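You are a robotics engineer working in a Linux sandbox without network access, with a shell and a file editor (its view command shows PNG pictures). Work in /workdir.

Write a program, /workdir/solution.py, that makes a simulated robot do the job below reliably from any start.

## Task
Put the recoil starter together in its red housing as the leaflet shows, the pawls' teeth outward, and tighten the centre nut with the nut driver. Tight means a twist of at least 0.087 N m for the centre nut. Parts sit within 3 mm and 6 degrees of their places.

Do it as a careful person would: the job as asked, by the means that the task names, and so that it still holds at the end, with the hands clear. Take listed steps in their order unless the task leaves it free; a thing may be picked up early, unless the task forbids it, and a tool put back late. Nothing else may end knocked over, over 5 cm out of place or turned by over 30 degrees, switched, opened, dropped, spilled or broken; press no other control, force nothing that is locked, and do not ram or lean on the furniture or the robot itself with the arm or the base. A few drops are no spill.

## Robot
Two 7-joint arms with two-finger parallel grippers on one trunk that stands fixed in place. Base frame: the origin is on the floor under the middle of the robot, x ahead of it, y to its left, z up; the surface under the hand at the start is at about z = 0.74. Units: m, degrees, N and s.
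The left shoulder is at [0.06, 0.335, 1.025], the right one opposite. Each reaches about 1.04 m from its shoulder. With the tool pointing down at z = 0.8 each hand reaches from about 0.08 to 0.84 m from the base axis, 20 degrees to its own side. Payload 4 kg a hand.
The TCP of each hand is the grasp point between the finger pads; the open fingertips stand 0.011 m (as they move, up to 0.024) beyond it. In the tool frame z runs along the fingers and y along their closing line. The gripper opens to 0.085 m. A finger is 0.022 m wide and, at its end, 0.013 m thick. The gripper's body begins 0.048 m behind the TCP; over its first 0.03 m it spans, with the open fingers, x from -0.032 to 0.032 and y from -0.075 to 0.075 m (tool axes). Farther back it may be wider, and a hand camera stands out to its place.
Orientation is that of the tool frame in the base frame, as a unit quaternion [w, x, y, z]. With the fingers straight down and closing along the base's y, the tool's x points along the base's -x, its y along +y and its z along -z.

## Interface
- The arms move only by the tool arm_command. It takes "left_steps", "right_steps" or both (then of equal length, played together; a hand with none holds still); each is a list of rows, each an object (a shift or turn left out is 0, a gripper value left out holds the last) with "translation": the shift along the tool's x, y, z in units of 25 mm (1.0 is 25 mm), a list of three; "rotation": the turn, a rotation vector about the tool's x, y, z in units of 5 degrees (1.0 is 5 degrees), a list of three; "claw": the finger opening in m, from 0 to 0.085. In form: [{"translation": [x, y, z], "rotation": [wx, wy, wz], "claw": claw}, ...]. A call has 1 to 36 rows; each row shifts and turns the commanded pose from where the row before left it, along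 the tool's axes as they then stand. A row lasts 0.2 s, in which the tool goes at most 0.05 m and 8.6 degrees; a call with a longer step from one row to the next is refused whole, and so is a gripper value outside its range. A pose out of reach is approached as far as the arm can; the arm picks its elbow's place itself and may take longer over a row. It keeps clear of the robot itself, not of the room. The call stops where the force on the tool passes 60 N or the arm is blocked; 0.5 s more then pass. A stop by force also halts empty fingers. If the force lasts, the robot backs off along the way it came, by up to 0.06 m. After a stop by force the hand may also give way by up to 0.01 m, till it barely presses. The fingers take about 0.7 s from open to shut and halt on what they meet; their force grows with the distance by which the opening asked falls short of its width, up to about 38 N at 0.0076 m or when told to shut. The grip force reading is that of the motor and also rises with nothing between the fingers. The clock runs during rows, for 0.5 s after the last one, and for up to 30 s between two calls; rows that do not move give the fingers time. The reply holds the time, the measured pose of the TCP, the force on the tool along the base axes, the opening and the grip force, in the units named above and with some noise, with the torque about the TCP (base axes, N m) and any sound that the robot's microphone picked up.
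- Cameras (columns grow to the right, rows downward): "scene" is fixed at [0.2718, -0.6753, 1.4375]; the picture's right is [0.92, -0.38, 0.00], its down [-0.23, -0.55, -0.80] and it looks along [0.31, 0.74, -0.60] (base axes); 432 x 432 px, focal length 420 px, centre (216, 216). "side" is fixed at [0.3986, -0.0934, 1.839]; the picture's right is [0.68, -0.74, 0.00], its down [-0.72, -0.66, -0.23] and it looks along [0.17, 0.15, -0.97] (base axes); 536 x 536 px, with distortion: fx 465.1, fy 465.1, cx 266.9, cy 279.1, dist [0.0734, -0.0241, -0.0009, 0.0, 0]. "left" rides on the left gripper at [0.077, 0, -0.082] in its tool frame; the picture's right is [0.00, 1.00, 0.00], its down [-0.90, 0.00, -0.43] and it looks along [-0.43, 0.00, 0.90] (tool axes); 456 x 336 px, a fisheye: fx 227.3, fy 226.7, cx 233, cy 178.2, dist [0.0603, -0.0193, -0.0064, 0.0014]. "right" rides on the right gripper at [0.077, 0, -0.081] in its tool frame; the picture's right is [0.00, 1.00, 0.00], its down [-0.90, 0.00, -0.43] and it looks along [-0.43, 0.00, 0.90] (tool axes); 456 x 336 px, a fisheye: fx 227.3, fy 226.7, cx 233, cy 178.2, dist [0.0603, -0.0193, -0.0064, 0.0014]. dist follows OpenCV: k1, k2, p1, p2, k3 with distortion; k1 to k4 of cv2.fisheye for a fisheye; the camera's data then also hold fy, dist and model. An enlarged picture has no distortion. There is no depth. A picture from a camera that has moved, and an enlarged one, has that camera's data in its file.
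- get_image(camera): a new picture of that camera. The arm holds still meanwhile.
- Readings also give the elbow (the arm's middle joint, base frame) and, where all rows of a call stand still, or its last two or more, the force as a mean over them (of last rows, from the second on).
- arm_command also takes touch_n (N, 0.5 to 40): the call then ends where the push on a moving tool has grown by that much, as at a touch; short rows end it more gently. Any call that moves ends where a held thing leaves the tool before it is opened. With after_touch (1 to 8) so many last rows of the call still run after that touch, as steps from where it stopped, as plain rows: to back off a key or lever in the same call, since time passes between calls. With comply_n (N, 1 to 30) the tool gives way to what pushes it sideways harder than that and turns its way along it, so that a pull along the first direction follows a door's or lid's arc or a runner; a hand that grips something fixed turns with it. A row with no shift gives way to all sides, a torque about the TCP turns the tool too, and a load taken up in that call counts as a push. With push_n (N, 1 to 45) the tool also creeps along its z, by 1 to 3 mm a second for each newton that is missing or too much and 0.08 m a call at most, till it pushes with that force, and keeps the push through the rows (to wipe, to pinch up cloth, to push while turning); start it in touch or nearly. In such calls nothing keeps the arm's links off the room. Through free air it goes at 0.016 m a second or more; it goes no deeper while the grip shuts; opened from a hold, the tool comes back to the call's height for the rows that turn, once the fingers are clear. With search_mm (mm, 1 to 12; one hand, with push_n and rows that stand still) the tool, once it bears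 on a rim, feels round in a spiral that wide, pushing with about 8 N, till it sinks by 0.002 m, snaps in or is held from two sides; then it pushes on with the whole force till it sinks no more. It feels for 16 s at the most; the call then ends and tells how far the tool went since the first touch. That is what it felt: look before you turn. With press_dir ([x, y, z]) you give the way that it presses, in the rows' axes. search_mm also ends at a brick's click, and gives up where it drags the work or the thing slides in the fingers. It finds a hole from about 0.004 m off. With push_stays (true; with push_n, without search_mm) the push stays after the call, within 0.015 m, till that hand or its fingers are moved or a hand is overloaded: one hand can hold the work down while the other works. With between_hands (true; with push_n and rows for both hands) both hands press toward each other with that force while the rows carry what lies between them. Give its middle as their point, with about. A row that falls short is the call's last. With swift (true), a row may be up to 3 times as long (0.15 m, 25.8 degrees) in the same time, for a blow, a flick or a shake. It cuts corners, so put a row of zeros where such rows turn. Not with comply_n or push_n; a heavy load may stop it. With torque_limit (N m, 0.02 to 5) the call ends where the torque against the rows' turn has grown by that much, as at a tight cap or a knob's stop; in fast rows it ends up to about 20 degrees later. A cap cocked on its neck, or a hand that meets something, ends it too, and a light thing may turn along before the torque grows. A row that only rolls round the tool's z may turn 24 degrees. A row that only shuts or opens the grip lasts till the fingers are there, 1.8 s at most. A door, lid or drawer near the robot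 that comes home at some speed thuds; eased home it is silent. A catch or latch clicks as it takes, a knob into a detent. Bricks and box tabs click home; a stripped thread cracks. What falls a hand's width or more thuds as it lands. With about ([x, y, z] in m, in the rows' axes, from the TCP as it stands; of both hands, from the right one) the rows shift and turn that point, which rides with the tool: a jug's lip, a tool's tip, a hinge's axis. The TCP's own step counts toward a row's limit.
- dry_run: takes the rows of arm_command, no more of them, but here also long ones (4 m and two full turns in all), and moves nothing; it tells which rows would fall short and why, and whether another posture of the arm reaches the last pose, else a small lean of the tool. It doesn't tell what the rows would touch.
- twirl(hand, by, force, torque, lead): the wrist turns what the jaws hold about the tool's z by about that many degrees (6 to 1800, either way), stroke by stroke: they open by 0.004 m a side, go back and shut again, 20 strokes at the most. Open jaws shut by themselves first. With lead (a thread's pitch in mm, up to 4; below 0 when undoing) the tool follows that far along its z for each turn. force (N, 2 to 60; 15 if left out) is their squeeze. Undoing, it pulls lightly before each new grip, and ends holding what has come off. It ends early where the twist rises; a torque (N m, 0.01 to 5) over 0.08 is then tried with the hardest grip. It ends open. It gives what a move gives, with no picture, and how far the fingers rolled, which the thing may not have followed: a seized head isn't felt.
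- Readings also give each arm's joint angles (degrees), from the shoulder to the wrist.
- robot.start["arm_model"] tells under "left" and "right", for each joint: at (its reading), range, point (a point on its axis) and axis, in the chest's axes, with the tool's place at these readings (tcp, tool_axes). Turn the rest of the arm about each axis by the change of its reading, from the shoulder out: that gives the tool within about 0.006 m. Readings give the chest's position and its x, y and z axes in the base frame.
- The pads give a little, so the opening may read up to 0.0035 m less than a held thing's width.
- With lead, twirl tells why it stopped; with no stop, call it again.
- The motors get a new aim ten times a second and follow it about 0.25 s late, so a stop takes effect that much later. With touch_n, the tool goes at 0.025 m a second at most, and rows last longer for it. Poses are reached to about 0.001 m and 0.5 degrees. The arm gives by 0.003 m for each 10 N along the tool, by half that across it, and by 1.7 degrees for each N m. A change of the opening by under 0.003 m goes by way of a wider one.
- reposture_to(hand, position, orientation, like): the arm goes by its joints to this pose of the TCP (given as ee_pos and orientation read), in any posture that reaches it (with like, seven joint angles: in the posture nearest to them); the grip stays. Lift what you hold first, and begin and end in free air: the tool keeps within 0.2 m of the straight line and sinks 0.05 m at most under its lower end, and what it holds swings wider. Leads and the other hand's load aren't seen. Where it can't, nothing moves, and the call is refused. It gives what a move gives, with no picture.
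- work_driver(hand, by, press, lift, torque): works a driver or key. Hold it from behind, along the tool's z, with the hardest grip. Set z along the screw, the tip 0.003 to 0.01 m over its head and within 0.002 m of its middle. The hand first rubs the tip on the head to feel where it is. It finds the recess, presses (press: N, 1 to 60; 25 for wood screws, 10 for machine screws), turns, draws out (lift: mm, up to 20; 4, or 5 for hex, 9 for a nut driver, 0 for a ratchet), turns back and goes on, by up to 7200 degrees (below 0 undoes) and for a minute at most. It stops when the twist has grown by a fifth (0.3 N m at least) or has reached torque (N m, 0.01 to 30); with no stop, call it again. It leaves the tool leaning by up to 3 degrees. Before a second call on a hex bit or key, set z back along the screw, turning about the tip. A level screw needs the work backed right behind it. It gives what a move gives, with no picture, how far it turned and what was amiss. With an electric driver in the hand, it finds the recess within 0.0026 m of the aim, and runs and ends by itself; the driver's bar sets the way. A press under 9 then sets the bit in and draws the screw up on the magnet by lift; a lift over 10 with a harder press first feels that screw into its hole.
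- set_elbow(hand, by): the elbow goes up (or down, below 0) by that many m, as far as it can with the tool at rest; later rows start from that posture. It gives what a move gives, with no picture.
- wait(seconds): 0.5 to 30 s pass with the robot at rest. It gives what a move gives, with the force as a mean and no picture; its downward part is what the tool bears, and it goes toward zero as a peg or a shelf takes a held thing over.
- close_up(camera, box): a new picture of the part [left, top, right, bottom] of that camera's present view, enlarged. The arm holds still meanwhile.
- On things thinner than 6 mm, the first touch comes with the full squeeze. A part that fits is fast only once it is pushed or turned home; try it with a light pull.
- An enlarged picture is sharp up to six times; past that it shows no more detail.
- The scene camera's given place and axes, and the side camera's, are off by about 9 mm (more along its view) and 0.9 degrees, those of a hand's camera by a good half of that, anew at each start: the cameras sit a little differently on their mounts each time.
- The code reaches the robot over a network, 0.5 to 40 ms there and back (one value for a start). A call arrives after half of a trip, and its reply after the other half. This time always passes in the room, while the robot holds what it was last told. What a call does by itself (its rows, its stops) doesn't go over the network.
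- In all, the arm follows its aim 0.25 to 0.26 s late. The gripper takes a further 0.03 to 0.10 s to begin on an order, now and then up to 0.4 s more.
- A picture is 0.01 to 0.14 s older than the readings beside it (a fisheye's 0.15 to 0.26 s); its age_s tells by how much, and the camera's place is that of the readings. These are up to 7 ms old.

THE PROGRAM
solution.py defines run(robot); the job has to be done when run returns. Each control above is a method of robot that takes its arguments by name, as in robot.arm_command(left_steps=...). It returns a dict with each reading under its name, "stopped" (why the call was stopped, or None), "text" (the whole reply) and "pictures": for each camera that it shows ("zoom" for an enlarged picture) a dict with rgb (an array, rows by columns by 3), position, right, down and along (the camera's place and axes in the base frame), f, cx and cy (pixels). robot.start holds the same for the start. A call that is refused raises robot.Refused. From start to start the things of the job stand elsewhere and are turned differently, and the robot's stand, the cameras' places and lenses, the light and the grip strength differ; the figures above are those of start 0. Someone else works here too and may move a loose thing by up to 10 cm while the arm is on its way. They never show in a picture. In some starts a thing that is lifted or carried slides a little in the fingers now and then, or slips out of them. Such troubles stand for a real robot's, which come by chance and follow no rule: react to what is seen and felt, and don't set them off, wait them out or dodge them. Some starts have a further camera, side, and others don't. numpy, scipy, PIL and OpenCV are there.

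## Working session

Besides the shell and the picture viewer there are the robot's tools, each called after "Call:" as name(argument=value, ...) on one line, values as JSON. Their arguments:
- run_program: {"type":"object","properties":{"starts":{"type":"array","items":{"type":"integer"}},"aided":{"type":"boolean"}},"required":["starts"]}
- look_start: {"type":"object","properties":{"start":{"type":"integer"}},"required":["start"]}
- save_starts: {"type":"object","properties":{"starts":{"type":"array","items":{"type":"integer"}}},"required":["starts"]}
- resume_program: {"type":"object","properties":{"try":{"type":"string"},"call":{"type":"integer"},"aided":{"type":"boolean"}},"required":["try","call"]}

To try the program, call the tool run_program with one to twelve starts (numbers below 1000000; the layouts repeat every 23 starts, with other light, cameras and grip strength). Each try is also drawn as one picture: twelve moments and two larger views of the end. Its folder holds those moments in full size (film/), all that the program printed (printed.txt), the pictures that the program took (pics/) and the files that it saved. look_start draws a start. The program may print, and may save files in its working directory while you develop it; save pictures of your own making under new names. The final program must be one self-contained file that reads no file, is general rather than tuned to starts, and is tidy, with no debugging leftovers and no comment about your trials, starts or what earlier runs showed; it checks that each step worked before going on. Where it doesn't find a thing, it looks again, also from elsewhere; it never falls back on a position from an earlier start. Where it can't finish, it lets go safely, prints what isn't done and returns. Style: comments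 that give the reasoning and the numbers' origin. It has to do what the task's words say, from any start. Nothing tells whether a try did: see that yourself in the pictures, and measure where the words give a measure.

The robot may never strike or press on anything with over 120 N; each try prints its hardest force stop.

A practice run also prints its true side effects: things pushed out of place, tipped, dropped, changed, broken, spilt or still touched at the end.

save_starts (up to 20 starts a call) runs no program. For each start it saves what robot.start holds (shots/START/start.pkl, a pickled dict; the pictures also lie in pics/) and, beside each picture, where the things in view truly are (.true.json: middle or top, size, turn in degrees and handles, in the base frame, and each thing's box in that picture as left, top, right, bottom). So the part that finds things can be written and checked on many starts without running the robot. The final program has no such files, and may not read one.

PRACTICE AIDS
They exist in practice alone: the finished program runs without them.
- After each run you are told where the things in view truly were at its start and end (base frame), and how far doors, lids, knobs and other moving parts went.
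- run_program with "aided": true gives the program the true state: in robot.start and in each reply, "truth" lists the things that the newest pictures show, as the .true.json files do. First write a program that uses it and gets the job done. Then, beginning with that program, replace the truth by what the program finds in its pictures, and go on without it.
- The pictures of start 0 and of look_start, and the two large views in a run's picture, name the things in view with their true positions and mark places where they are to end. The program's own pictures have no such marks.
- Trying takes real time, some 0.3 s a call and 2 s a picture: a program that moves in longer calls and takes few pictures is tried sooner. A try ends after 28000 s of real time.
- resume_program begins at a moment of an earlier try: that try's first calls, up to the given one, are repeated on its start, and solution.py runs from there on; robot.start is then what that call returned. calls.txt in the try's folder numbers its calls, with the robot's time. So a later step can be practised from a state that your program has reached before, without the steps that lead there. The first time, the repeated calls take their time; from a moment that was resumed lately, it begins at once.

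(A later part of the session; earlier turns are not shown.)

```bash
cd /workdir; sed -n 275,335p src/g_job.py; echo ......; sed -n 560,600p src/g_job.py
```

```text
    # ---- one part in one hand

    def descend(self, hand, point, heights, shape):
        """Lowers the open fingers round a part in steps, each of which corrects the backlash of the one before."""
        closing = hand.aim[:3, 1]
        up = (Z - closing[2] * closing) / (1 - closing[2] ** 2)      # along the pads' faces, if the hand leans
        hand.nudge(point + heights[0] * up - hand.pose[:3, 3], shift=20 * MM)
        for height in (*heights[1:], 0, 0, 0):
            step = point + height * up - hand.pose[:3, 3]
            if height == 0 and step[2] > -0.6 * MM and np.linalg.norm(step) < 1.2 * MM:
                return
            if hand.nudge(step, touch=4):
                if hand.pose[2, 3] - point[2] > 2 * MM:
                    raise Trouble(f'a finger met something beside the {shape.name}')
                hand.nudge(0.5 * MM * Z)
                return

    def pick(self, grip):
        hand, thing, shape = grip.hand, grip.thing, grip.thing.shape
        opening = grip.width + 2 * grip.play
        # From 45 mm up the camera still sees past the fingers, and shows whether the thing has been moved.
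        self.travel(hand, shifted(grip.tool, 45 * MM * Z), opening=opening, still=STILL_ROWS)
        view = hand.look(thing.centre, shape.radius + 6 * MM)
        blockers = [(Fingers(opening), hand.pose), *self.bench.blockers(thing.centre, thing)]
        pose = fit(shape, thing.pose, [view], [MM, MM, *LYING[2:5], 2], MM, blockers)
        score = agreement(shape, pose, [view], blockers)
        log('hover', shape.name, round(score, 2), (shape.centre(pose) - thing.centre) * 1000)
        thing.measured = False
        if score < 0.6 * CONFIRMED.get(shape, CONFIRMED_OTHERWISE):
            raise Trouble(f'the {shape.name} is no longer where it was')
        target = grip.tool[:3, 3] + shape.centre(pose) - thing.centre
        thing.pose = pose
        self.bench.mishaps.append(grip.tool)        # till it is seen to hold
        self.descend(hand, target, [np.ptp(thing.skin()[:, 2]) + 8 * MM, 5 * MM], shape)
        if grip.skims:
            hand.nudge(-3 * MM * Z, touch=2, shift=MM)
        # The pads centre and square the thing; along their faces it stays where it lay.
        error = (target - hand.pose[:3, 3]) @ hand.pose[:3, :3]
        grip.hold = shifted(grip.hold, error * (1, 0, 1))
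        hand.set_opening(grip.width - SQUEEZE)
        log('grip', shape.name, error * 1000, round((hand.opening - grip.width) * 1000, 1))
        if not grip.holds() or hand.opening > grip.width + 2 * MM:
            hand.set_opening(opening)
            raise Trouble(f'the fingers did not close on the {shape.name} as planned')
        hand.grip = grip
        self.bench.things.remove(thing)
        self.bench.mishaps.pop()

    def bring(self, grip, height):
        """Holds the part some height over its goal, after a look at how it now sits in the fingers."""
        hand, shape = grip.hand, grip.thing.shape
        above = shifted(grip.goal, height * Z)
        self.travel(hand, above @ inv(grip.hold), still=STILL_ROWS)
        expected = hand.pose @ grip.hold
        view = hand.look(shape.centre(expected), shape.radius + 8 * MM)
        blockers = [(Fingers(grip.width), hand.pose)]
        # A part may slide along the pads or swing about the closing line, but hardly moves otherwise.
        axes, slack = hand.pose[:3, :3], [0.7 * MM, 0.3 * MM, 1.5 * MM, 1, 5, 2]
        starts = [shifted(turned(expected, turn(axes[:, 1], a), shape.centre(expected)), -slide * MM * Z)
                  for slide in (0, 2.5, -2.5, 5, 7.5) for a in (0, 12, -12)]
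        score, pose = best_fit(shape, starts, [view], 0.65, slack, 1.5 * MM, blockers, axes)
......
            self.let_go(grip.hand)
            if not self.check_seat(part, grip.goal):
                raise Trouble(f'the {shape.name} is not in its seat')

    def fit_part(self, shape, height, count):
        """Works toward having count parts of a shape in their seats, and tells whether they are."""
        if len(self.seated(shape)) < count:
            self.advance(shape, height)
        return len(self.seated(shape)) >= count

    def put_aside(self, grip):
        """Gets rid of a held part after a failure, on the nearest free spot."""
        hand, shape = grip.hand, grip.thing.shape
        hand.move(self.raised(hand, shifted(hand.aim, 5 * MM * Z)))
        grip.drop = 0
        if not choose_spot(self.bench, [hand], grip, self.bench.free_spots(grip.thing), 0, np.arange(0, 20, 2) * MM):
            raise GiveUp(f'there is no place to put the {shape.name} down')
        self.travel(hand, shifted(grip.goal, 20 * MM * Z) @ inv(grip.hold))
        self.set_down(grip)

    def note_loss(self, grip):
        """Enters a part that has left the fingers under the place where it did, unless it fell into its seat."""
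        hand, thing = grip.hand, grip.thing
        hand.grip, pose = None, hand.pose @ grip.hold
        hand.move(self.raised(hand, shifted(hand.aim, 5 * MM * Z)))
        centre = thing.shape.centre(pose)
        thing.pose = thing.shape.resting(pose[:3, :3], centre, self.bench.support(centre)[0])
        self.bench.things.append(thing)
        if grip.fitting and flat_distance(pose[:3, 3], grip.goal[:3, 3]) < 15 * MM:
            if thing.shape is NUT:
                thing.seated = True         # the next look at the stud settles it
            else:
                self.check_seat(thing, grip.goal)
```

```bash
cd /workdir; cat src/e_bench.py
```

```text
# ------------------------------------------------------------------------------------------------- bench

CLEAR = 0.55    # the agreement at which a part is believed even in an odd place or attitude
LEANING = 8     # degrees by which a part must be tilted to count as leaning on something
TOO_LOW = 10 * MM       # how much too low a part may seem where its shadow is taken for its lower edge
TABLE_FRONT, TABLE_SIDE = 0.16, 0.6     # how far the table's edges are from the post of the screwed-down housing


class Thing:
    def __init__(self, shape, pose):
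        self.shape, self.pose = shape, pose
        self.measured = False       # seen from close by, and not disturbed since
        self.seated = False

    @property
    def centre(self):
        return self.shape.centre(self.pose)

    @property
    def bottom(self):
        return self.shape.lowest(self.pose)

    @property
    def rest(self):
        return min(self.shape.rests, key=lambda rest: angle(self.pose[:3, :3] @ rest.down, -Z))

    @property
    def tilt(self):
        return angle(self.pose[:3, :3] @ self.rest.down, -Z)

    def skin(self):
        return apply(self.pose, self.shape.skin)

    def distance(self, P):
        return self.shape.distance(apply(inv(self.pose), P))


class Bench:
    """What is known of the table and the things on it."""

    def __init__(self, housing_pose):
        self.housing = Thing(HOUSING, housing_pose)
        self.table = housing_pose[2, 3]
        self.things = [self.housing]
        self.mishaps = []       # the tool's poses in grips that went wrong

    def on_post(self, height):
        return apply(self.housing.pose, Z * height * MM)

    def near(self, point, radius, ignore=None):
        return [thing for thing in self.things
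                if thing is not ignore and flat_distance(thing.centre, point) < radius + thing.shape.radius]

    def support(self, point, ignore=None):
        """The height of the topmost thing under a point, and that thing (None for the table)."""
        plumb = np.array([*point[:2], self.table]) + np.outer(np.arange(0.1, 0, -0.25 * MM), Z)
        tops = [(plumb[thing.distance(plumb) < 1e-6, 2].max(initial=0), thing) for thing in self.near(point, 0, ignore)]
        return max([(self.table, None), *tops], key=lambda top: top[0])

    def room(self, thing):
        """How far a thing is from touching a neighbour, as far as it comes near one; below 0 where they cut."""
        skin = thing.skin()
        return min((min(other.distance(skin).min(), thing.distance(other.skin()).min())
                    for other in self.near(thing.centre, thing.shape.radius, thing)), default=1.0)

    def is_clear(self, tool, boxes, gap, ignore=None):
        """Whether the gripper's boxes stay above everything, with a gap to every side."""
        corners = apply(tool, box_corners(boxes))
        lows = corners[:, 2].reshape(-1, 8).min(1)
        shifts = gap * np.array([X, -X, Y, -Y])[:, None]
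        for thing in self.near(tool[:3, 3], 0.2, ignore):
            skin = thing.skin()
            exposed = boxes[lows < skin[:, 2].max()]
            if len(exposed):
                skin = skin[(skin[:, 2] > lows.min()) & (np.abs(apply(inv(tool), skin)[:, :2]) < 0.12).all(1)]
                skin = skin[box_distance(apply(inv(tool), skin), exposed) < gap]
                if (thing.distance(corners + shifts).min() < 0
                        or (box_distance(apply(inv(tool), skin + shifts), exposed) < 0).any()):
                    return False
        return lows.min() > self.table

    def has_failed(self, tool):
        """Whether much the same grip has gone wrong twice."""
        changes = [inv(tool) @ other for other in self.mishaps]
        return sum(np.linalg.norm(T[:3, 3]) < 0.015 and min(abs(T[1, 1]), T[2, 2]) > 0.97 for T in changes) > 1

    def free_spots(self, thing):
        """Flat places on the table or the holder with room for a thing and for fingers all round it."""
        post = self.on_post(0)
        xs = np.arange(0.04 + thing.shape.radius - TABLE_FRONT, 0.2, 0.01)
        grid = post + np.array(list(itertools.product(xs, np.arange(0.15 - TABLE_SIDE, TABLE_SIDE - 0.15, 0.01), [0])))
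        edges = np.vstack([other.skin() for other in self.things if other is not thing])
        room = cKDTree(edges[:, :2]).query(grid[:, :2])[0]
        for spot in grid[room > thing.shape.radius + 25 * MM]:
            floor, support = self.support(spot, thing)
            if support is None or support.shape is HOLDER:
                yield np.array([*spot[:2], floor])

    def blockers(self, point, ignore=None):
        """What may hide the edges of a part that lies at a point."""
        return [(thing.shape, thing.pose) for thing in self.near(point, 0.04, ignore)
                if thing.shape not in (HOLDER, LEAFLET)]

    def identify(self, shape, views, guess, reach, lost):
        """Looks for a part near a guess in a pair of close views. Returns (agreement, thing)."""
        blockers, floor = self.blockers(guess), min(self.support(guess)[0], guess[2])       # it may be on the post

        def likeliest(leaning):
            tolerance = max(0.7 * MM, 0.05 * shape.radius * leaning)
            step = min(12, math.degrees(3.4 * tolerance / shape.radius))
            poses = [shape.resting(R, guess, floor) for R in shape.attitudes(step, leaning)]
            results = locate(shape, poses, views, reach, tolerance, 10 if leaning else 3, blockers)
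            return max(results, key=lambda result: result[0] * (shape.lowest(result[1]) > self.table - TOO_LOW))

        score, T = likeliest(False)
        if 0.2 < score < 0.7 or self.room(Thing(shape, T)) < -2 * MM:      # it may lean on something
            other_score, other = likeliest(True)
            log('  leaning?', round(score, 2), round(other_score, 2), round(Thing(shape, other).tilt), shape.centre(other))
            propped = self.room(Thing(shape, other)) < 3 * MM
            if other_score > max(score + (0.04 if propped else 0.15), CLEAR):
                score, T = other_score, other
        if shape is CASSETTE:       # its outline is the same either way up
            up, down = sorted((T, turned(T, turn(T[:3, 0], 180), shape.centre(T))), key=lambda T: -T[2, 2])
            log('  coils', agreement(COILS, up, views, blockers))
            T = up if agreement(COILS, up, views, blockers) > 0.35 else down
        thing = self.settle(Thing(shape, T), views, blockers)
        # It neither sinks into the table or a neighbour, nor floats.
        sound = -4 * MM < min(thing.bottom - self.table, self.room(thing)) < 6 * MM
        return score * (sound and self.is_plausible(thing, lost and score > CLEAR)), thing

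    def settle(self, thing, views, blockers):
        """Two views give the height only to a millimetre or two, so a flat part takes it from what bears it."""
        shape, floor = thing.shape, self.support(thing.centre)[0]
        if thing.tilt < LEANING and -TOO_LOW < thing.bottom - floor < 5 * MM:
            sight = np.mean([view.eye for view in views], axis=0) - thing.centre
            point = thing.centre + sight / sight[2] * (floor - thing.bottom)
            R = swing(thing.pose[:3, :3] @ thing.rest.down, -Z) @ thing.pose[:3, :3]
            flat = Thing(shape, fit(shape, shape.resting(R, point, floor), views, LYING, blockers=blockers))
            if (agreement(shape, flat.pose, views, blockers) > 0.8 * agreement(shape, thing.pose, views, blockers)
                    and self.room(flat) > -2 * MM):
                return flat
        return thing

    def land(self, shape, T, eye):
        """Slides a sighted pose along the line of sight till its middle is over something that can bear it."""
        centre = shape.centre(T)
        for height in self.table + np.arange(66, -1, -2) * MM:
            point = centre + (eye - centre) / (eye[2] - centre[2]) * (height - shape.lowest(T))
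            floor = self.support(point)[0]
            if floor > height - 1.5 * MM:
                return Thing(shape, shape.resting(T[:3, :3], point, min(floor, height + 2 * MM)))

    def is_plausible(self, thing, lost):
        """Rules out the leaflet's drawings, the housing's screws, and the hubs and holes of other parts.

        A lost part may have fallen anywhere, so it may also hang on the post or lie on something small."""
        shape, support = thing.shape, self.support(thing.centre)[1]
        if thing.centre[0] < self.on_post(0)[0] - TABLE_FRONT - 0.01:
            return False
        if shape is not PAWL and any(flat_distance(thing.centre, screw) < 3.5 * MM
                                     for screw in apply(self.housing.pose, SCREWS)):
            return False
        if shape is SPRING and any(other.shape is CASSETTE and np.linalg.norm(thing.centre - other.centre) < 25 * MM
                                   for other in self.things):
            return False        # the cassette's black hub and coils look just like it
        base = support.shape if support else HOLDER
        if base is LEAFLET or not lost and (base is DRIVER or base.radius < shape.radius):
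            return False
        return all(flat_distance(thing.centre, other.centre) > max(6 * MM, shape.radius / 2)
                   for other in self.things if other.shape is shape or not (lost or other.shape is HOLDER))

    def sightings(self, shape, views, count, lost):
        """So many things of this shape that the views may show, the likeliest first."""
        found = []
        for _, T, view in sorted(self.spots(shape, views, lost), key=lambda spot: -spot[0])[:400]:
            thing = self.land(shape, T, view.eye)
            if (all(flat_distance(thing.centre, other.centre) > shape.radius for other in found)
                    and self.is_plausible(thing, lost) and (lost or self.room(thing) > -4 * MM)):
                found.append(thing)
                if len(found) == count:
                    break
        return found

    def spots(self, shape, views, leaning):
        tolerance = float(np.clip(0.06 * shape.radius, 0.8 * MM, 4 * MM))
        step = min(15, math.degrees(3 * tolerance / shape.radius))
        rotations = shape.attitudes(step)
        if leaning and shape.height < 0.6 * shape.radius:        # the flat discs look quite different then
            rotations += shape.attitudes(2 * step, leaning)
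        around = np.round(regular(1.5 * min(shape.radius, 0.04) / tolerance, 32)).astype(int)
        for view in views:
            if shape is PAWL and is_warm(view.rgb).sum() < 50:
                continue
            known = [view.edges(thing.shape, thing.pose)[1:] for thing in self.things]
            known = [np.vstack(part) for part in zip(*known)]
            poses = [shape.resting(R, view.target, self.table + 6 * MM) for R in rotations]
            maps, shifts = search(shape, poses, view, view.radius, tolerance)
            best = maps.max(0)
            peaks = np.argwhere((best >= cv2.dilate(best, np.ones((9, 9), np.uint8))) & (best > 0.3))
            for peak in sorted(peaks, key=lambda peak: -best[tuple(peak)])[:8 if shape.radius > 0.025 else 140]:
                k = maps[:, peak[0], peak[1]].argmax()
                T = shifted(poses[k], shifts[tuple(peak)])
                # Long straight edges fit a shape just as well a little farther on; a real part does not.
                beside = maps[k][tuple(np.clip(peak + around, 0, len(best) - 1).T)].max()
                if shape is not PAWL or is_warm(lookup(view.rgb, view.project(PAWL.centre(T))[None, None]))[0, 0]:
                    merit = novelty(shape, T, view, known, tolerance) + standout(shape, T, view)
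                    yield merit - 0.4 * max(beside, 0), T, view
            del maps        # they take up to 150 MB

    def confirm(self, thing, tiles):
        """Enters a large thing if the tiles round it bear it out. The nearly square holder is tried all four ways."""
        shape, tiles = thing.shape, [view for view in tiles if flat_distance(view.target, thing.centre) < 0.22]
        starts = [turned(thing.pose, turn(Z, yaw), thing.centre) for yaw in range(0, 360, 90 if shape is HOLDER else 360)]
        poses = [refine(shape, start, tiles, 20 * MM, 5) for start in starts if tiles]
        scores = [agreement(shape, pose, tiles) * len(tiles) for pose in poses]
        log('confirm', shape.name, np.round(scores, 2))
        if max(scores, default=0) < 0.7:
            return None
        thing.pose = poses[int(np.argmax(scores))]
        if shape is HOLDER:     # only the ribs tell its front from its back
            ways = thing.pose, turned(thing.pose, turn(Z, 180), thing.centre)
            log('  ribs', [round(agreement(RIBS, pose, tiles), 2) for pose in ways])
            thing.pose = max(ways, key=lambda pose: agreement(RIBS, pose, tiles))
        self.things.append(thing)
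        return thing

    def add_leaflet(self, views):
        """Finds the leaflet, which stands behind the housing and faces the robot, by its lower edge."""
        if any(thing.shape is LEAFLET for thing in self.things):
            return
        foot = self.on_post(0) + 0.3 * X
        poses = [frame(turn(Z, yaw) @ turn(Y, -LEAFLET_SLOPE), foot) for yaw in range(-30, 31, 2)]
        searches = [search(LEAFLET, poses, view, 0.2, 4 * MM) for view in views]
        total = sum(maps for maps, _ in searches)
        k, i, j = np.unravel_index(total.argmax(), total.shape)
        if total[k, i, j] > 1:      # it shows in three or four views, with about 0.7 in each
            self.things.append(Thing(LEAFLET, shifted(poses[k], searches[0][1][i, j])))
```

```bash
cd /workdir; cat src/b_shapes.py
```

```text
# ------------------------------------------------------------------------------------------------ shapes
# Shapes are given in millimetres, with the origin under their middle and z up as assembled.

class Lathe:
    """A body of revolution about z, from (z, radius) pairs and the radius of its bore."""

    def __init__(self, profile, bore=0.0):
        self.z, self.r = np.array(profile, float).T * MM
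        self.bore = bore * MM

    def distance(self, P):
        rho, z = np.hypot(P[..., 0], P[..., 1]), P[..., 2]
        d = np.maximum(rho - np.interp(z, self.z, self.r), np.maximum(self.z[0] - z, z - self.z[-1]))
        return np.maximum(d, self.bore - rho) if self.bore else d

    def outline(self, eye, spacing):
        """Points and directions of the two lines along which a ray from the eye grazes the side."""
        n = max(2, round((self.z[-1] - self.z[0]) / spacing))
        z = self.z[0] + (np.arange(n) + 0.5) / n * (self.z[-1] - self.z[0])
        r = np.interp(z, self.z, self.r)
        slope = (np.interp(z + 0.1 * MM, self.z, self.r) - r) / (0.1 * MM)
        cosine = (r + slope * (eye[2] - z)) / (math.hypot(eye[0], eye[1]) + 1e-9)
        z, r, slope, cosine = (np.tile(v[np.abs(cosine) < 0.95], 2) for v in (z, r, slope, cosine))
        a = math.atan2(eye[1], eye[0]) + np.arccos(cosine) * np.repeat([1, -1], len(z) // 2)
        return (np.c_[r * np.cos(a), r * np.sin(a), z],
                unit(np.c_[slope * np.cos(a), slope * np.sin(a), np.ones(len(z))]))

    def skin(self):
        heights = np.linspace(self.z[0], self.z[-1], 2 + int((self.z[-1] - self.z[0]) / (4 * MM)))
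        rings = [(np.interp(z, self.z, self.r), z) for z in heights]
        if self.bore:
            rings.append((self.bore, self.z[-1]))
        return np.vstack([sample(ring(r / MM, z / MM), 3 * MM)[0] for r, z in rings])


class Prism:
    """An upright prism on a convex polygon whose corners run anticlockwise, with a bore of some radius along z."""

    def __init__(self, polygon, bottom, top, bore=0.0):
        self.polygon, self.bottom, self.top, self.bore = np.array(polygon, float), bottom, top, bore * MM
        side = np.roll(self.polygon, -1, 0) - self.polygon
        self.normals = unit(np.c_[side[:, 1], -side[:, 0]])
        self.offsets = (self.normals * self.polygon).sum(1) * MM

    def distance(self, P):
        side = (P[..., :2] @ self.normals.T - self.offsets).max(-1)
        d = np.maximum(side, np.maximum(self.bottom * MM - P[..., 2], P[..., 2] - self.top * MM))
        return np.maximum(d, self.bore - np.hypot(P[..., 0], P[..., 1])) if self.bore else d

    def edges(self):
        return ([loop(self.polygon, self.bottom), loop(self.polygon, self.top)]
                + [[(x, y, self.bottom), (x, y, self.top)] for x, y in self.polygon])

    def corners(self):
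        return np.vstack([loop(self.polygon, self.bottom)[1:], loop(self.polygon, self.top)[1:]]) * MM

    def skin(self):
        return np.vstack([self.corners()] + [sample(edge, 3 * MM)[0] for edge in self.edges()])


def rectangle(length, width, x=0.0, y=0.0, yaw=0.0):
    corners = np.array([(-1, -1), (1, -1), (1, 1), (-1, 1)]) * (length / 2, width / 2) + (x, y)
    return corners @ turn(Z, yaw)[:2, :2].T


def regular(radius, sides):
    a = np.arange(sides) * 2 * math.pi / sides
    return radius * np.c_[np.cos(a), np.sin(a)]


def loop(polygon, z):
    return np.array([(x, y, z) for x, y in [*polygon, polygon[0]]], float)


def ring(radius, z):
    return loop(regular(radius, 72), z)


def sample(line, spacing):
    """Evenly spaced points on a polyline, and its direction at each."""
    line = np.array(line, float) * MM
    step = np.diff(line, axis=0)
    ends = np.r_[0, np.cumsum(np.linalg.norm(step, axis=1))]
    n = max(round(ends[-1] / spacing), 12 if len(line) > 12 else 1)
    s = (np.arange(n) + 0.5) / n * ends[-1]
    i = np.searchsorted(ends, s) - 1
    return line[i] + unit(step[i]) * (s - ends[i])[:, None], unit(step[i])


class Rest:
    """A way in which a part can lie.

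    down is the part's own direction that then points down, and period the yaw after which it looks the same
    (0 if it is round). A part that lies wrongly is next turned onto another side; it may be let go short of
    that by some degrees, as it topples the rest of the way."""

    def __init__(self, down, period=0, onto=None, short=0):
        self.down, self.period, self.onto, self.short = unit(np.array(down, float)), period, onto, short

    def rotations(self, step):
        return [turn(Z, yaw) @ swing(self.down, -Z) for yaw in np.arange(0, max(self.period, 1), step)]


class Pinch:
    """A direction in which the fingers can close on a part, and the part's width that way.

    patch lies midway between the two faces that the pads meet, and ledge is the height of any wider portion
    under the pads. A rough pinch will do to move a part, but not to fit it."""

    def __init__(self, axis, width, xs, ys, zs, ledge=0, rough=False):
        self.axis, self.width, self.ledge, self.rough = axis, width * MM, ledge * MM, rough
        self.patch = np.array(list(itertools.product(xs, ys, zs)), float) * MM


def diameters(width, bottom, top, angles=range(0, 180, 10), **options):
    return [Pinch(turn(Z, a) @ X, width, [0], [0], np.linspace(bottom, top, 8), **options) for a in angles]


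class Shape:
    """A rigid body: solids for hiding and collisions, and the edges that show in a picture."""

    def __init__(self, name, solids, edges, spacing, rests=(Rest(-Z),), pinches=()):
        self.name, self.solids, self.spacing, self.rests, self.pinches = name, solids, spacing * MM, rests, pinches
        self.points, self.directions = map(np.vstack, zip(*(sample(e, self.spacing) for e in edges)))
        self.skin = np.vstack([solid.skin() for solid in solids])
        self.middle = (self.skin.min(0) + self.skin.max(0)) / 2
        self.radius = np.linalg.norm(self.skin - self.middle, axis=1).max()
        self.height = self.skin[:, 2].max()

    def distance(self, P):
        """Roughly the distance of points from the body, negative inside it."""
        return np.min([solid.distance(P) for solid in self.solids], axis=0)

    def hides(self, P, eye, steps):
        """Whether the body stands between points and the eye, all in its own frame."""
        path = P[:, None] + unit(eye - P)[:, None] * steps[:, None]
        return (self.distance(path) < -0.1 * MM).any(1)

    def seen(self, T, eye, blockers=()):
        """The edge points and their directions that an eye sees with the body at T."""
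        own_eye = apply(inv(T), eye)
        parts = [(self.points, self.directions)]
        parts += [s.outline(own_eye, self.spacing) for s in self.solids if isinstance(s, Lathe)]
        P, D = map(np.vstack, zip(*parts))
        keep = ~self.hides(P, own_eye, np.geomspace(0.4 * MM, 2 * self.radius, 14))
        P, D = apply(T, P[keep]), D[keep] @ T[:3, :3].T
        for shape, pose in blockers:
            keep = ~shape.hides(apply(inv(pose), P), apply(inv(pose), eye), np.arange(2, 90, 2) * MM)
            P, D = P[keep], D[keep]
        return P, D

    def attitudes(self, step, leaning=False):
        """The rotations in which the body may lie flat, or those in which it may lean on something."""
        flat = [R for rest in self.rests for R in rest.rotations(step)]
        if not leaning:
            return flat
        tilts = [(14, 45), (28, 30), (42, 30), (56, 30)] if len(flat) < 50 else [(25, 60)]
        return [turn(turn(Z, a) @ X, tilt) @ R for tilt, apart in tilts for a in range(0, 360, apart) for R in flat]

    def centre(self, T):
        return apply(T, self.middle)

    def lowest(self, T):
        return apply(T, self.skin)[:, 2].min()

    def resting(self, R, point, floor):
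        """The pose with rotation R that has its middle over a point and stands on a floor."""
        T = frame(R, np.asarray(point) - R @ self.middle)
        return shifted(T, Z * (floor - self.lowest(T)))


def tube(name, radius, bore, height, spacing, coils=(), **options):
    circles = [(radius, 0), (radius, height), (bore, 0), (bore, height)] + [(radius, z) for z in coils]
    return Shape(name, [Lathe([(0, radius), (height, radius)], bore)], [ring(*c) for c in circles], spacing, **options)


# The sizes are those of the edges as they show; the edges are bevelled by about 0.3 mm.
# A disc that lies upside down topples right way up once it has been turned 25 degrees past standing on its edge.
EITHER_WAY_UP = [Rest(-Z), Rest(Z, onto=-Z, short=65)]
CASSETTE = tube('spring cassette', 29, 7.7, 12, 3, rests=EITHER_WAY_UP,
                pinches=[*diameters(58, 3.5, 12), *diameters(58, 0, 8.5, rough=True)])
COILS = Shape('coils', CASSETTE.solids, [ring(radius, 12) for radius in (14, 18, 22)], 3)      # on the cassette's top
BLUE_WASHER = tube('blue washer', 16.9, 7.7, 4.9, 2, pinches=diameters(33.8, 1.5, 4.9))
STEEL_WASHER = tube('steel washer', 10.7, 3.35, 1.9, 1.5, pinches=diameters(21.4, 0, 1.9))
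SPRING = tube('friction spring', 10.1, 8, 12, 1.5, coils=[6], rests=[Rest(-Z), Rest(Y, 180, onto=-Z, short=25)],
              pinches=[*diameters(20.2, 2, 10), Pinch(Z, 12, [-8, 0, 8], [-4, 0, 4], [6], rough=True)])
PLATE = Shape('guide plate', [Lathe([(0, 33.7), (2.3, 33.7)], 3.5), Lathe([(2.3, 13.7), (12, 13.7)], 3.5)],
              [ring(33.7, 0), ring(33.7, 2.3), ring(13.7, 2.3), ring(13.7, 12), ring(3.5, 12), ring(3.5, 0)], 3,
              rests=EITHER_WAY_UP, pinches=[*diameters(27.4, 5.5, 12, ledge=2.3), *diameters(67.4, 0, 2.3, rough=True)])

NUT_BODY = Prism(regular(5.6, 6), 0, 4.7)       # M6: 10 mm across the flats, corners on x
NUT = Shape('centre nut', [NUT_BODY], NUT_BODY.edges() + [ring(3.45, 0), ring(3.45, 4.7)], 0.9,
            rests=[Rest(-Z, 60), Rest(Y, 180, onto=-Z, short=30)],
            pinches=[*diameters(9.8, 0, 4.7, (30, 90, 150)), *diameters(11.2, 0, 4.7, rough=True),
                     Pinch(Z, 4.7, [-3, 3], [-3, 0, 3], [2.35], rough=True)])

POCKET_X, POCKET_DEPTH = 27, 5.5                # the pockets lie on the reel's x axis
REEL_BLOCK = Prism(rectangle(79.8, 47.6), 16, 29.8, 7.7)
REEL = Shape('rope reel', [Lathe([(0, 69.8), (16, 69.8)], 7.7), REEL_BLOCK],
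             [ring(69.8, 0), ring(69.8, 16), ring(7.7, 29.8), *REEL_BLOCK.edges(),
              *(loop(rectangle(11.6, 25.5, x), 29.8) for x in (POCKET_X, -POCKET_X))], 3, rests=[Rest(-Z, 180)],
             pinches=[Pinch(Y, 47.6, [-8, 0, 8], [0], [20, 24, 28], ledge=16)])

# The pawl is a bar along y, rounded at -y. Its tooth points along x and is flush with the bar's top.
# It stays upright only if it is set down squarely, but topples safely onto its broad back.
PAWL_BAR = Prism([(4.8, 11.9), (-4.8, 11.9), (-4.8, -9.4), (-4.1, -11.2), (-2.3, -11.9), (2.3, -11.9), (4.1, -11.2),
                  (4.8, -9.4)], 0, 14.9)
PAWL_TOOTH = Prism([(4, 11.9), (4, -2.7), (4.8, -2.7), (14.7, 11.9)], 6.8, 14.9)
PAWL = Shape('pawl', [PAWL_BAR, PAWL_TOOTH],
             [loop(PAWL_BAR.polygon, 0), loop([*PAWL_BAR.polygon[1:], *PAWL_TOOTH.polygon[2:]], 14.9),
              [(4.8, 11.9, 0), (4.8, 11.9, 6.8), (14.7, 11.9, 6.8), (4.8, -2.7, 6.8)],
              [(14.7, 11.9, 6.8), (14.7, 11.9, 14.9)], [(-4.8, 11.9, 0), (-4.8, 11.9, 14.9)]], 1.5,
             rests=[Rest(-Z, 360), Rest(-X, 360, onto=-Z, short=6), Rest(Z, 360, onto=-X, short=25),
                    Rest(Y, 360, onto=-X, short=30), Rest(-Y, 360, onto=-X, short=30),
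                    Rest((0.91, -0.41, 0), 360, onto=Y, short=28), Rest((0.57, 0, -0.82), 360, onto=-Z, short=0)],
             pinches=[Pinch(Y, 23.8, [-2, 0, 2], [0], range(1, 15)),
                      Pinch(Z, 14.9, [-4, 0, 4], range(-10, 11, 2), [7.45], rough=True),
                      Pinch(X, 9.6, [0], [-9, -7.5, -6], range(2, 15, 2), rough=True)])

# The driver's origin is the mouth of its socket; z runs to the end of the handle, which is 34 mm wide and
# 30 mm high as it lies. It rests on the socket and the handle, so its axis rises by 2.5 degrees.
SOCKET_PROFILE = [(0, 7.3), (22.5, 7.3), (28.5, 3.1)]
SOCKET = Shape('socket', [Lathe(SOCKET_PROFILE)], [ring(r, z) for z, r in SOCKET_PROFILE], 0.9)
DRIVER = Shape('nut driver', [Lathe([*SOCKET_PROFILE, (125.5, 3.1)]),
                              Lathe([(125.5, 8), (127.5, 11.5), (132.5, 13.2), (146.5, 12.3), (160.5, 15), (175.5, 16.5),
                                     (215.5, 16.8), (222.5, 16), (227.5, 13), (230.5, 7)])],
               [ring(7.3, 0), ring(8, 125.5), ring(9, 230)], 2.5, rests=[Rest((1, 0, -0.04), 360)])


def lying_driver(point, yaw, floor, pitch=0):
    return DRIVER.resting(turn(Z, yaw) @ turn(Y, pitch) @ swing(DRIVER.rests[0].down, -Z), point, floor)


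# Heights on the housing count from the table top, and one ear points along -x.
FLOOR, POST_TOP, STUD_TOP = 16, 72, 96
SLOT_RADIUS, SLOT_HEIGHT = 56 * MM, 16 * MM   # 18 dark slots, the first at 10 degrees
BOARD = Prism(rectangle(199, 229), 0, 12)
EARS = [Prism(rectangle(17, 18, 90, 0, a), 12, 42) for a in (60, 180, 300)]
HOUSING = Shape('housing', [BOARD, *EARS, Lathe([(12, 82), (FLOOR, 82)]), Lathe([(FLOOR, 82), (42, 82)], 79.5),
                            Lathe([(FLOOR, 7), (70, 7), (POST_TOP, 5.4)]), Lathe([(POST_TOP, 3), (STUD_TOP, 3)])],
                [*(edge for solid in (BOARD, *EARS) for edge in solid.edges()),
                 *(loop(rectangle(27.5, 5, 56, 0, a), FLOOR) for a in range(10, 360, 20)),
                 *(ring(*circle) for circle in ((82, 12), (82, 42), (79.5, 42), (79.5, FLOOR), (7, FLOOR), (7, 70)))], 4)
SCREWS = np.vstack([loop(rectangle(177, 206), 12)[1:], loop(regular(93, 6)[1::2], 42)[1:]]) * MM

# The holder is a board with two ribs along y, on which the washers lie, and a peg.
HOLDER_BOARD = Prism(rectangle(200, 180), 0, 16)
HOLDER_RIBS = [Prism(rectangle(8, 36, -60, 50), 16, 24), Prism(rectangle(8, 36, 0, 50), 16, 24),
               Prism(regular(6, 8) + (60, 50), 16, 24)]
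RIB_EDGES = [loop(rib.polygon, z) for rib in HOLDER_RIBS for z in (16, 24)]
HOLDER = Shape('holder', [HOLDER_BOARD, *HOLDER_RIBS], HOLDER_BOARD.edges() + RIB_EDGES, 4, rests=[Rest(-Z, 360)])
RIBS = Shape('ribs', HOLDER.solids, RIB_EDGES, 2)

# The leaflet is an A3 sheet that rises along x from its lower edge, which is the y axis.
LEAFLET_SLOPE = 60
LEAFLET_SHEET = Prism(rectangle(297, 420, 148.5), -150, 0)
LEAFLET = Shape('leaflet', [LEAFLET_SHEET], [[(60, -210, 0), (0, -210, 0), (0, 210, 0), (60, 210, 0)]], 5)


def tip_length(opening):
    """How far the fingertips stand beyond the TCP; they swing on an arc as they open."""
    return float(np.interp(opening, [0, 0.022, 0.034, 0.045, 0.058, 0.07, 0.085],
                           [0.0241, 0.024, 0.023, 0.0217, 0.0191, 0.0161, 0.0108]))


def gripper_boxes(width, play=0.0):
    """The gripper as boxes in the tool frame (rows of x0, x1, y0, y1, z0, z1), the eight of the fingers first.

    They take in the room that each finger needs to open by play."""
    y, out, tip = width / 2 / MM, (width / 2 + play) / MM, tip_length(width) / MM
    finger = [(-11, 11, y, out + 7.5, tip - 5, tip), (-11, 11, y, out + 13.5, tip - 42, tip - 5),
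              (-19, 19, y, out + 33, tip - 62, tip - 42), (-20, 20, y, 76, -95, tip - 58)]
    mirrored = [(x0, x1, -y1, -y0, z0, z1) for x0, x1, y0, y1, z0, z1 in finger]
    body = [(-32, 32, -45, 45, -100, -46.5), (-46, 46, -46, 46, -330, -100), (-63, -38, -18, 18, -122, -83),
            (40, 100, -17, 17, -125, -81), (40, 82, -52, 52, -172, -140)]
    return np.array(finger + mirrored + body) * MM


class Fingers:
    """The two fingers at some opening, as something that hides edges from the hand's camera."""

    def __init__(self, opening):
        self.boxes = gripper_boxes(opening)[[0, 1, 2, 4, 5, 6]] + np.tile([-0.7 * MM, 0.7 * MM], 3)

    def distance(self, P):
        return box_distance(P, self.boxes)

    hides = Shape.hides


def box_corners(boxes):
    return boxes[:, list(itertools.product((0, 1), (2, 3), (4, 5)))].reshape(-1, 3)


def box_distance(P, boxes):
    beyond = np.maximum(boxes[:, 0::2] - P[..., None, :], P[..., None, :] - boxes[:, 1::2])
    return (np.linalg.norm(np.maximum(beyond, 0), axis=-1) + np.minimum(beyond.max(-1), 0)).min(-1)
```

```bash
cd /workdir; ls runs/068_start76 | head -50; grep -n "keep_look" -A12 dev/harness.py | head -40; cat dev/t19.py | head -40; grep -n "inspect pawl\|seat pawl\|leaning" runs/068_start76/log.txt | head -40
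```

```text
calls.txt
film
film.png
log.txt
look_101.pkl
look_145.pkl
look_181.pkl
look_185.pkl
look_190.pkl
look_194.pkl
look_199.pkl
look_203.pkl
look_208.pkl
look_213.pkl
look_217.pkl
look_221.pkl
look_225.pkl
look_261.pkl
look_275.pkl
look_305.pkl
look_317.pkl
look_347.pkl
look_360.pkl
look_393.pkl
look_397.pkl
look_432.pkl
look_436.pkl
look_441.pkl
look_446.pkl
look_451.pkl
look_455.pkl
look_459.pkl
look_463.pkl
look_467.pkl
look_472.pkl
look_476.pkl
look_480.pkl
look_484.pkl
look_488.pkl
look_493.pkl
look_529.pkl
look_533.pkl
look_537.pkl
look_541.pkl
look_545.pkl
look_551.pkl
look_65.pkl
look_70.pkl
look_75.pkl
look_79.pkl
84:def keep_look(job, shape, views, guess, reach, lost):
85-    pickle.dump(dict(shape=shape.name, views=[plain(v) for v in views], guess=guess, reach=reach, lost=lost, truth=[t for t in LAST.get('truth', []) if TRUE[shape] in t['name']],
86-                     things=[(t.shape.name, t.pose, t.measured, t.seated) for t in job.bench.things]), open(f'look_{CALLS[0]}.pkl', 'wb')); return ''
87-def _force(self):
88-    readings = self.link.readings
89-    return np.array(readings.get(self.side + '_mean force', readings[self.side + '_contact_force']))
90-Hand.force = property(_force)
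91-class Cap(BaseException): pass
92-_call2 = Link.call
93-def _capped(self, control, **k):
94-    if CALLS[0] > CAP_CALLS[0] or time.process_time() > CAP_CALLS[1]:
95-        log('CAPPED'); raise Cap()
96-    return _call2(self, control, **k)
"""Rank of the true small parts among the survey's sightings."""
from sv2 import *
import glob, os
from multiprocessing import Pool
sol.log=lambda *a: None
SH={v.name:v for v in list(globals().values()) if isinstance(v,Shape)}
def cases():
    out=[]; seen=set()
    for run in sorted(glob.glob('runs/*'))[::-1]:
        n=run.split('start')[-1]
        states=sorted(glob.glob(run+'/state_*.pkl'),key=lambda p:int(p.split('_')[-1][:-4]))
        if n in seen or not os.path.exists(run+'/survey_52.pkl') or len(states)<2: continue
        st=pickle.load(open(states[1],'rb'))
        if st.get('left')!=13 or len(st['things'])<13: continue
        seen.add(n); out.append((run[5:],run+'/survey_52.pkl',[(a,b) for a,b,_,_ in st['things']]))
    k=pickle.load(open('v/look22.pkl','rb'))
    out.append(('060_start22','v/survey22.pkl',[(a,b) for a,b,_,_ in k['things']]+[('pawl',PAWL.resting(turn(Z,71),(.759,-.148,0),.74)),('friction spring',SPRING.resting(turn(X,90),(.691,-.228,0),.74)),('centre nut',NUT.resting(np.eye(3),(.645,-.121,0),.74))]))
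    return out
def one(case):
    name,path,things=case; H,wide,tiles,_=load(path); B=Bench(H); out=[]
    rest=[Thing(SH[n],T) for n,T in things[1:]]
    B.things+= [t for t in rest if t.shape not in (PAWL,SPRING,NUT)]
    for shape in (PAWL,SPRING,NUT):
        true=[t for t in rest if t.shape is shape]
        if shape.name.split()[-1] in sys.argv[1:]:
            t0=time.process_time(); spots=sorted(B.spots(shape,tiles,False),key=lambda s:-s[0]); B.spots=lambda *a: spots
            found=B.sightings(shape,tiles,30,False); del B.spots; MERIT={B.land(shape,T,v.eye).pose.tobytes():m for m,T,v in spots[:400]}
            for t in true:
                rank=next((i for i,f in enumerate(found) if flat_distance(f.centre,t.centre)<.012),None)
                m=max((s[0] for s in spots if flat_distance(shape.centre(s[1]),t.centre)<.012),default=0)
                out.append('%s r%d rank %s %.2f'%(shape.name.split()[-1],shape.rests.index(t.rest),rank,m))
            false=[f for f in found if all(flat_distance(f.centre,t.centre)>.03 for t in true)]
            out.append('false '+' '.join('%.2f'%MERIT[f.pose.tobytes()] for f in (false[0],false[min(8,len(false)-1)])))
            out.append('(%.0fs)'%(time.process_time()-t0))
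        B.things+=true
    return name.ljust(12)+' | '.join(out)
if __name__=='__main__':
    with Pool(2) as p:
        for r in p.imap(one,cases()): print(r,flush=True)
11:[88 185] inspect pawl 0.91 [0.739, -0.2191, 0.7477] 0 0 [([0.739, -0.219, 0.747], -64.0, 0), ([0.456, 0.23, 0.759], -171.0, 0)] 
12:[93 215] inspect pawl 0.81 [0.4556, 0.2303, 0.7597] 0 0 [([0.739, -0.219, 0.747], -64.0, 0), ([0.456, 0.23, 0.759], -171.0, 0)] 
43:[145 301]   leaning? 0.62 0.82 16 [0.557, 0.15, 0.7596]
48:[181 361]   leaning? 0.64 0.89 15 [0.5561, 0.1501, 0.7607]
55:[194 383]   leaning? 0.27 0.29 38 [0.5789, -0.0272, 0.7558]
58:[199 394]   leaning? 0.31 0.13 42 [0.5825, 0.4219, 0.7556]
63:[208 410]   leaning? 0.12 0.13 42 [0.5354, -0.1683, 0.7605]
70:[221 429]   leaning? 0.18 0.21 21 [0.4996, 0.1216, 0.7796]
121:[360 657] inspect pawl 0.9 [0.739, -0.2191, 0.7477] 0 0 [([0.739, -0.219, 0.747], -64.0, 0), ([0.456, 0.23, 0.759], -171.0, 0)] 
128:[383 689] seat pawl 0.87 [0.5599, 0.6888, 0.7659] 1.7 -0.3 [0.3, 0.3] [([0.556, 0.119, 0.805], -88.0, 0), ([0.456, 0.23, 0.759], -171.0, 0)]
129:[387 695] seat pawl 0.86 [0.77 0.43 0.19] 2.7 -0.3 [0.3, 0.3, 0.3, 0.3] [([0.556, 0.119, 0.805], -88.0, 0), ([0.456, 0.23, 0.759], -171.0, 0)]
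132:[393 702] inspect pawl 0.82 [0.4556, 0.2304, 0.7597] 0 0 [([0.556, 0.119, 0.805], -88.0, 0), ([0.456, 0.23, 0.759], -171.0, 0)] 
133:[397 709]   leaning? 0.88 0.88 2 [0.5558, 0.1193, 0.8061]
134:[397 709] inspect pawl 0.0 [0.5558, 0.1193, 0.806] 0 2 [([0.556, 0.119, 0.805], -88.0, 0), ([0.456, 0.23, 0.759], -171.0, 0)] 
140:[441 824]   leaning? 0.88 0.88 3 [0.5555, 0.1192, 0.8059]
141:[441 824] inspect pawl 0.0 [0.5557, 0.1192, 0.8056] 0 2 [([0.556, 0.119, 0.805], -88.0, 0), ([0.456, 0.23, 0.759], -171.0, 0)] 
142:[446 863]   leaning? 0.22 0.23 24 [0.5625, -0.1497, 0.7622]
143:[446 863] inspect pawl 0.22 [0.5622, -0.1163, 0.76] 5 0 [([0.556, 0.119, 0.805], -88.0, 0), ([0.456, 0.23, 0.759], -171.0, 0)] 
144:[451 902]   leaning? 0.52 0.53 30 [0.6432, 0.0639, 0.7491]
145:[451 902] inspect pawl 0.52 [0.6293, 0.0642, 0.7803] 5 1 [([0.556, 0.119, 0.805], -88.0, 0), ([0.456, 0.23, 0.759], -171.0, 0)] 
146:[455 938]   leaning? 0.45 0.48 17 [0.643, 0.0465, 0.7557]
147:[455 938] inspect pawl 0.45 [0.6402, 0.0687, 0.7563] 5 0 [([0.556, 0.119, 0.805], -88.0, 0), ([0.456, 0.23, 0.759], -171.0, 0)] 
148:[459 973] inspect pawl 0.0 [0.4561, 0.2303, 0.7595] 0 1 [([0.556, 0.119, 0.805], -88.0, 0), ([0.456, 0.23, 0.759], -171.0, 0)] 
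149:[463 987]   leaning? 0.45 0.56 25 [0.576, 0.0781, 0.7804]
150:[463 987] inspect pawl 0.56 [0.576, 0.0781, 0.7804] 5 25 [([0.556, 0.119, 0.805], -88.0, 0), ([0.456, 0.23, 0.759], -171.0, 0)] 
151:[467 1022]   leaning? 0.37 0.64 35 [0.5708, 0.08, 0.7785]
152:[467 1022] inspect pawl 0.0 [0.5708, 0.08, 0.7785] 5 35 [([0.556, 0.119, 0.805], -88.0, 0), ([0.456, 0.23, 0.759], -171.0, 0)] 
153:[472 1062] inspect pawl 0.0 [0.5396, -0.1556, 0.7998] 0 3 [([0.556, 0.119, 0.805], -88.0, 0), ([0.456, 0.23, 0.759], -171.0, 0)] 
154:[476 1073]   leaning? 0.21 0.53 31 [0.6001, -0.1673, 0.7688]
155:[476 1073] inspect pawl 0.0 [0.5735, -0.1574, 0.7498] 5 1 [([0.556, 0.119, 0.805], -88.0, 0), ([0.456, 0.23, 0.759], -171.0, 0)] 
156:[480 1108]   leaning? 0.38 0.52 29 [0.6102, -0.0119, 0.7482]
157:[480 1108] inspect pawl 0.38 [0.5732, -0.0364, 0.774] 1 0 [([0.556, 0.119, 0.805], -88.0, 0), ([0.456, 0.23, 0.759], -171.0, 0)] 
158:[484 1141]   leaning? 0.25 0.51 27 [0.5986, -0.089, 0.7821]
159:[484 1141] inspect pawl 0.0 [0.5826, -0.095, 0.7543] 5 3 [([0.556, 0.119, 0.805], -88.0, 0), ([0.456, 0.23, 0.759], -171.0, 0)] 
160:[488 1175]   leaning? 0.24 0.43 26 [0.6079, -0.0663, 0.7608]
161:[488 1175] inspect pawl 0.0 [0.5899, -0.0561, 0.7503] 6 2 [([0.556, 0.119, 0.805], -88.0, 0), ([0.456, 0.23, 0.759], -171.0, 0)] 
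163:[529 1258]   leaning? 0.89 0.89 2 [0.5561, 0.1192, 0.8052]
164:[529 1258] inspect pawl 0.0 [0.5561, 0.1193, 0.8053] 0 2 [([0.556, 0.119, 0.805], -88.0, 0), ([0.456, 0.23, 0.759], -171.0, 0)] 
165:[533 1293] inspect pawl 0.0 [0.4559, 0.2302, 0.7596] 0 1 [([0.556, 0.119, 0.805], -88.0, 0), ([0.456, 0.23, 0.759], -171.0, 0)] 
166:[537 1303]   leaning? 0.4 0.59 25 [0.5766, 0.0783, 0.7794]
```

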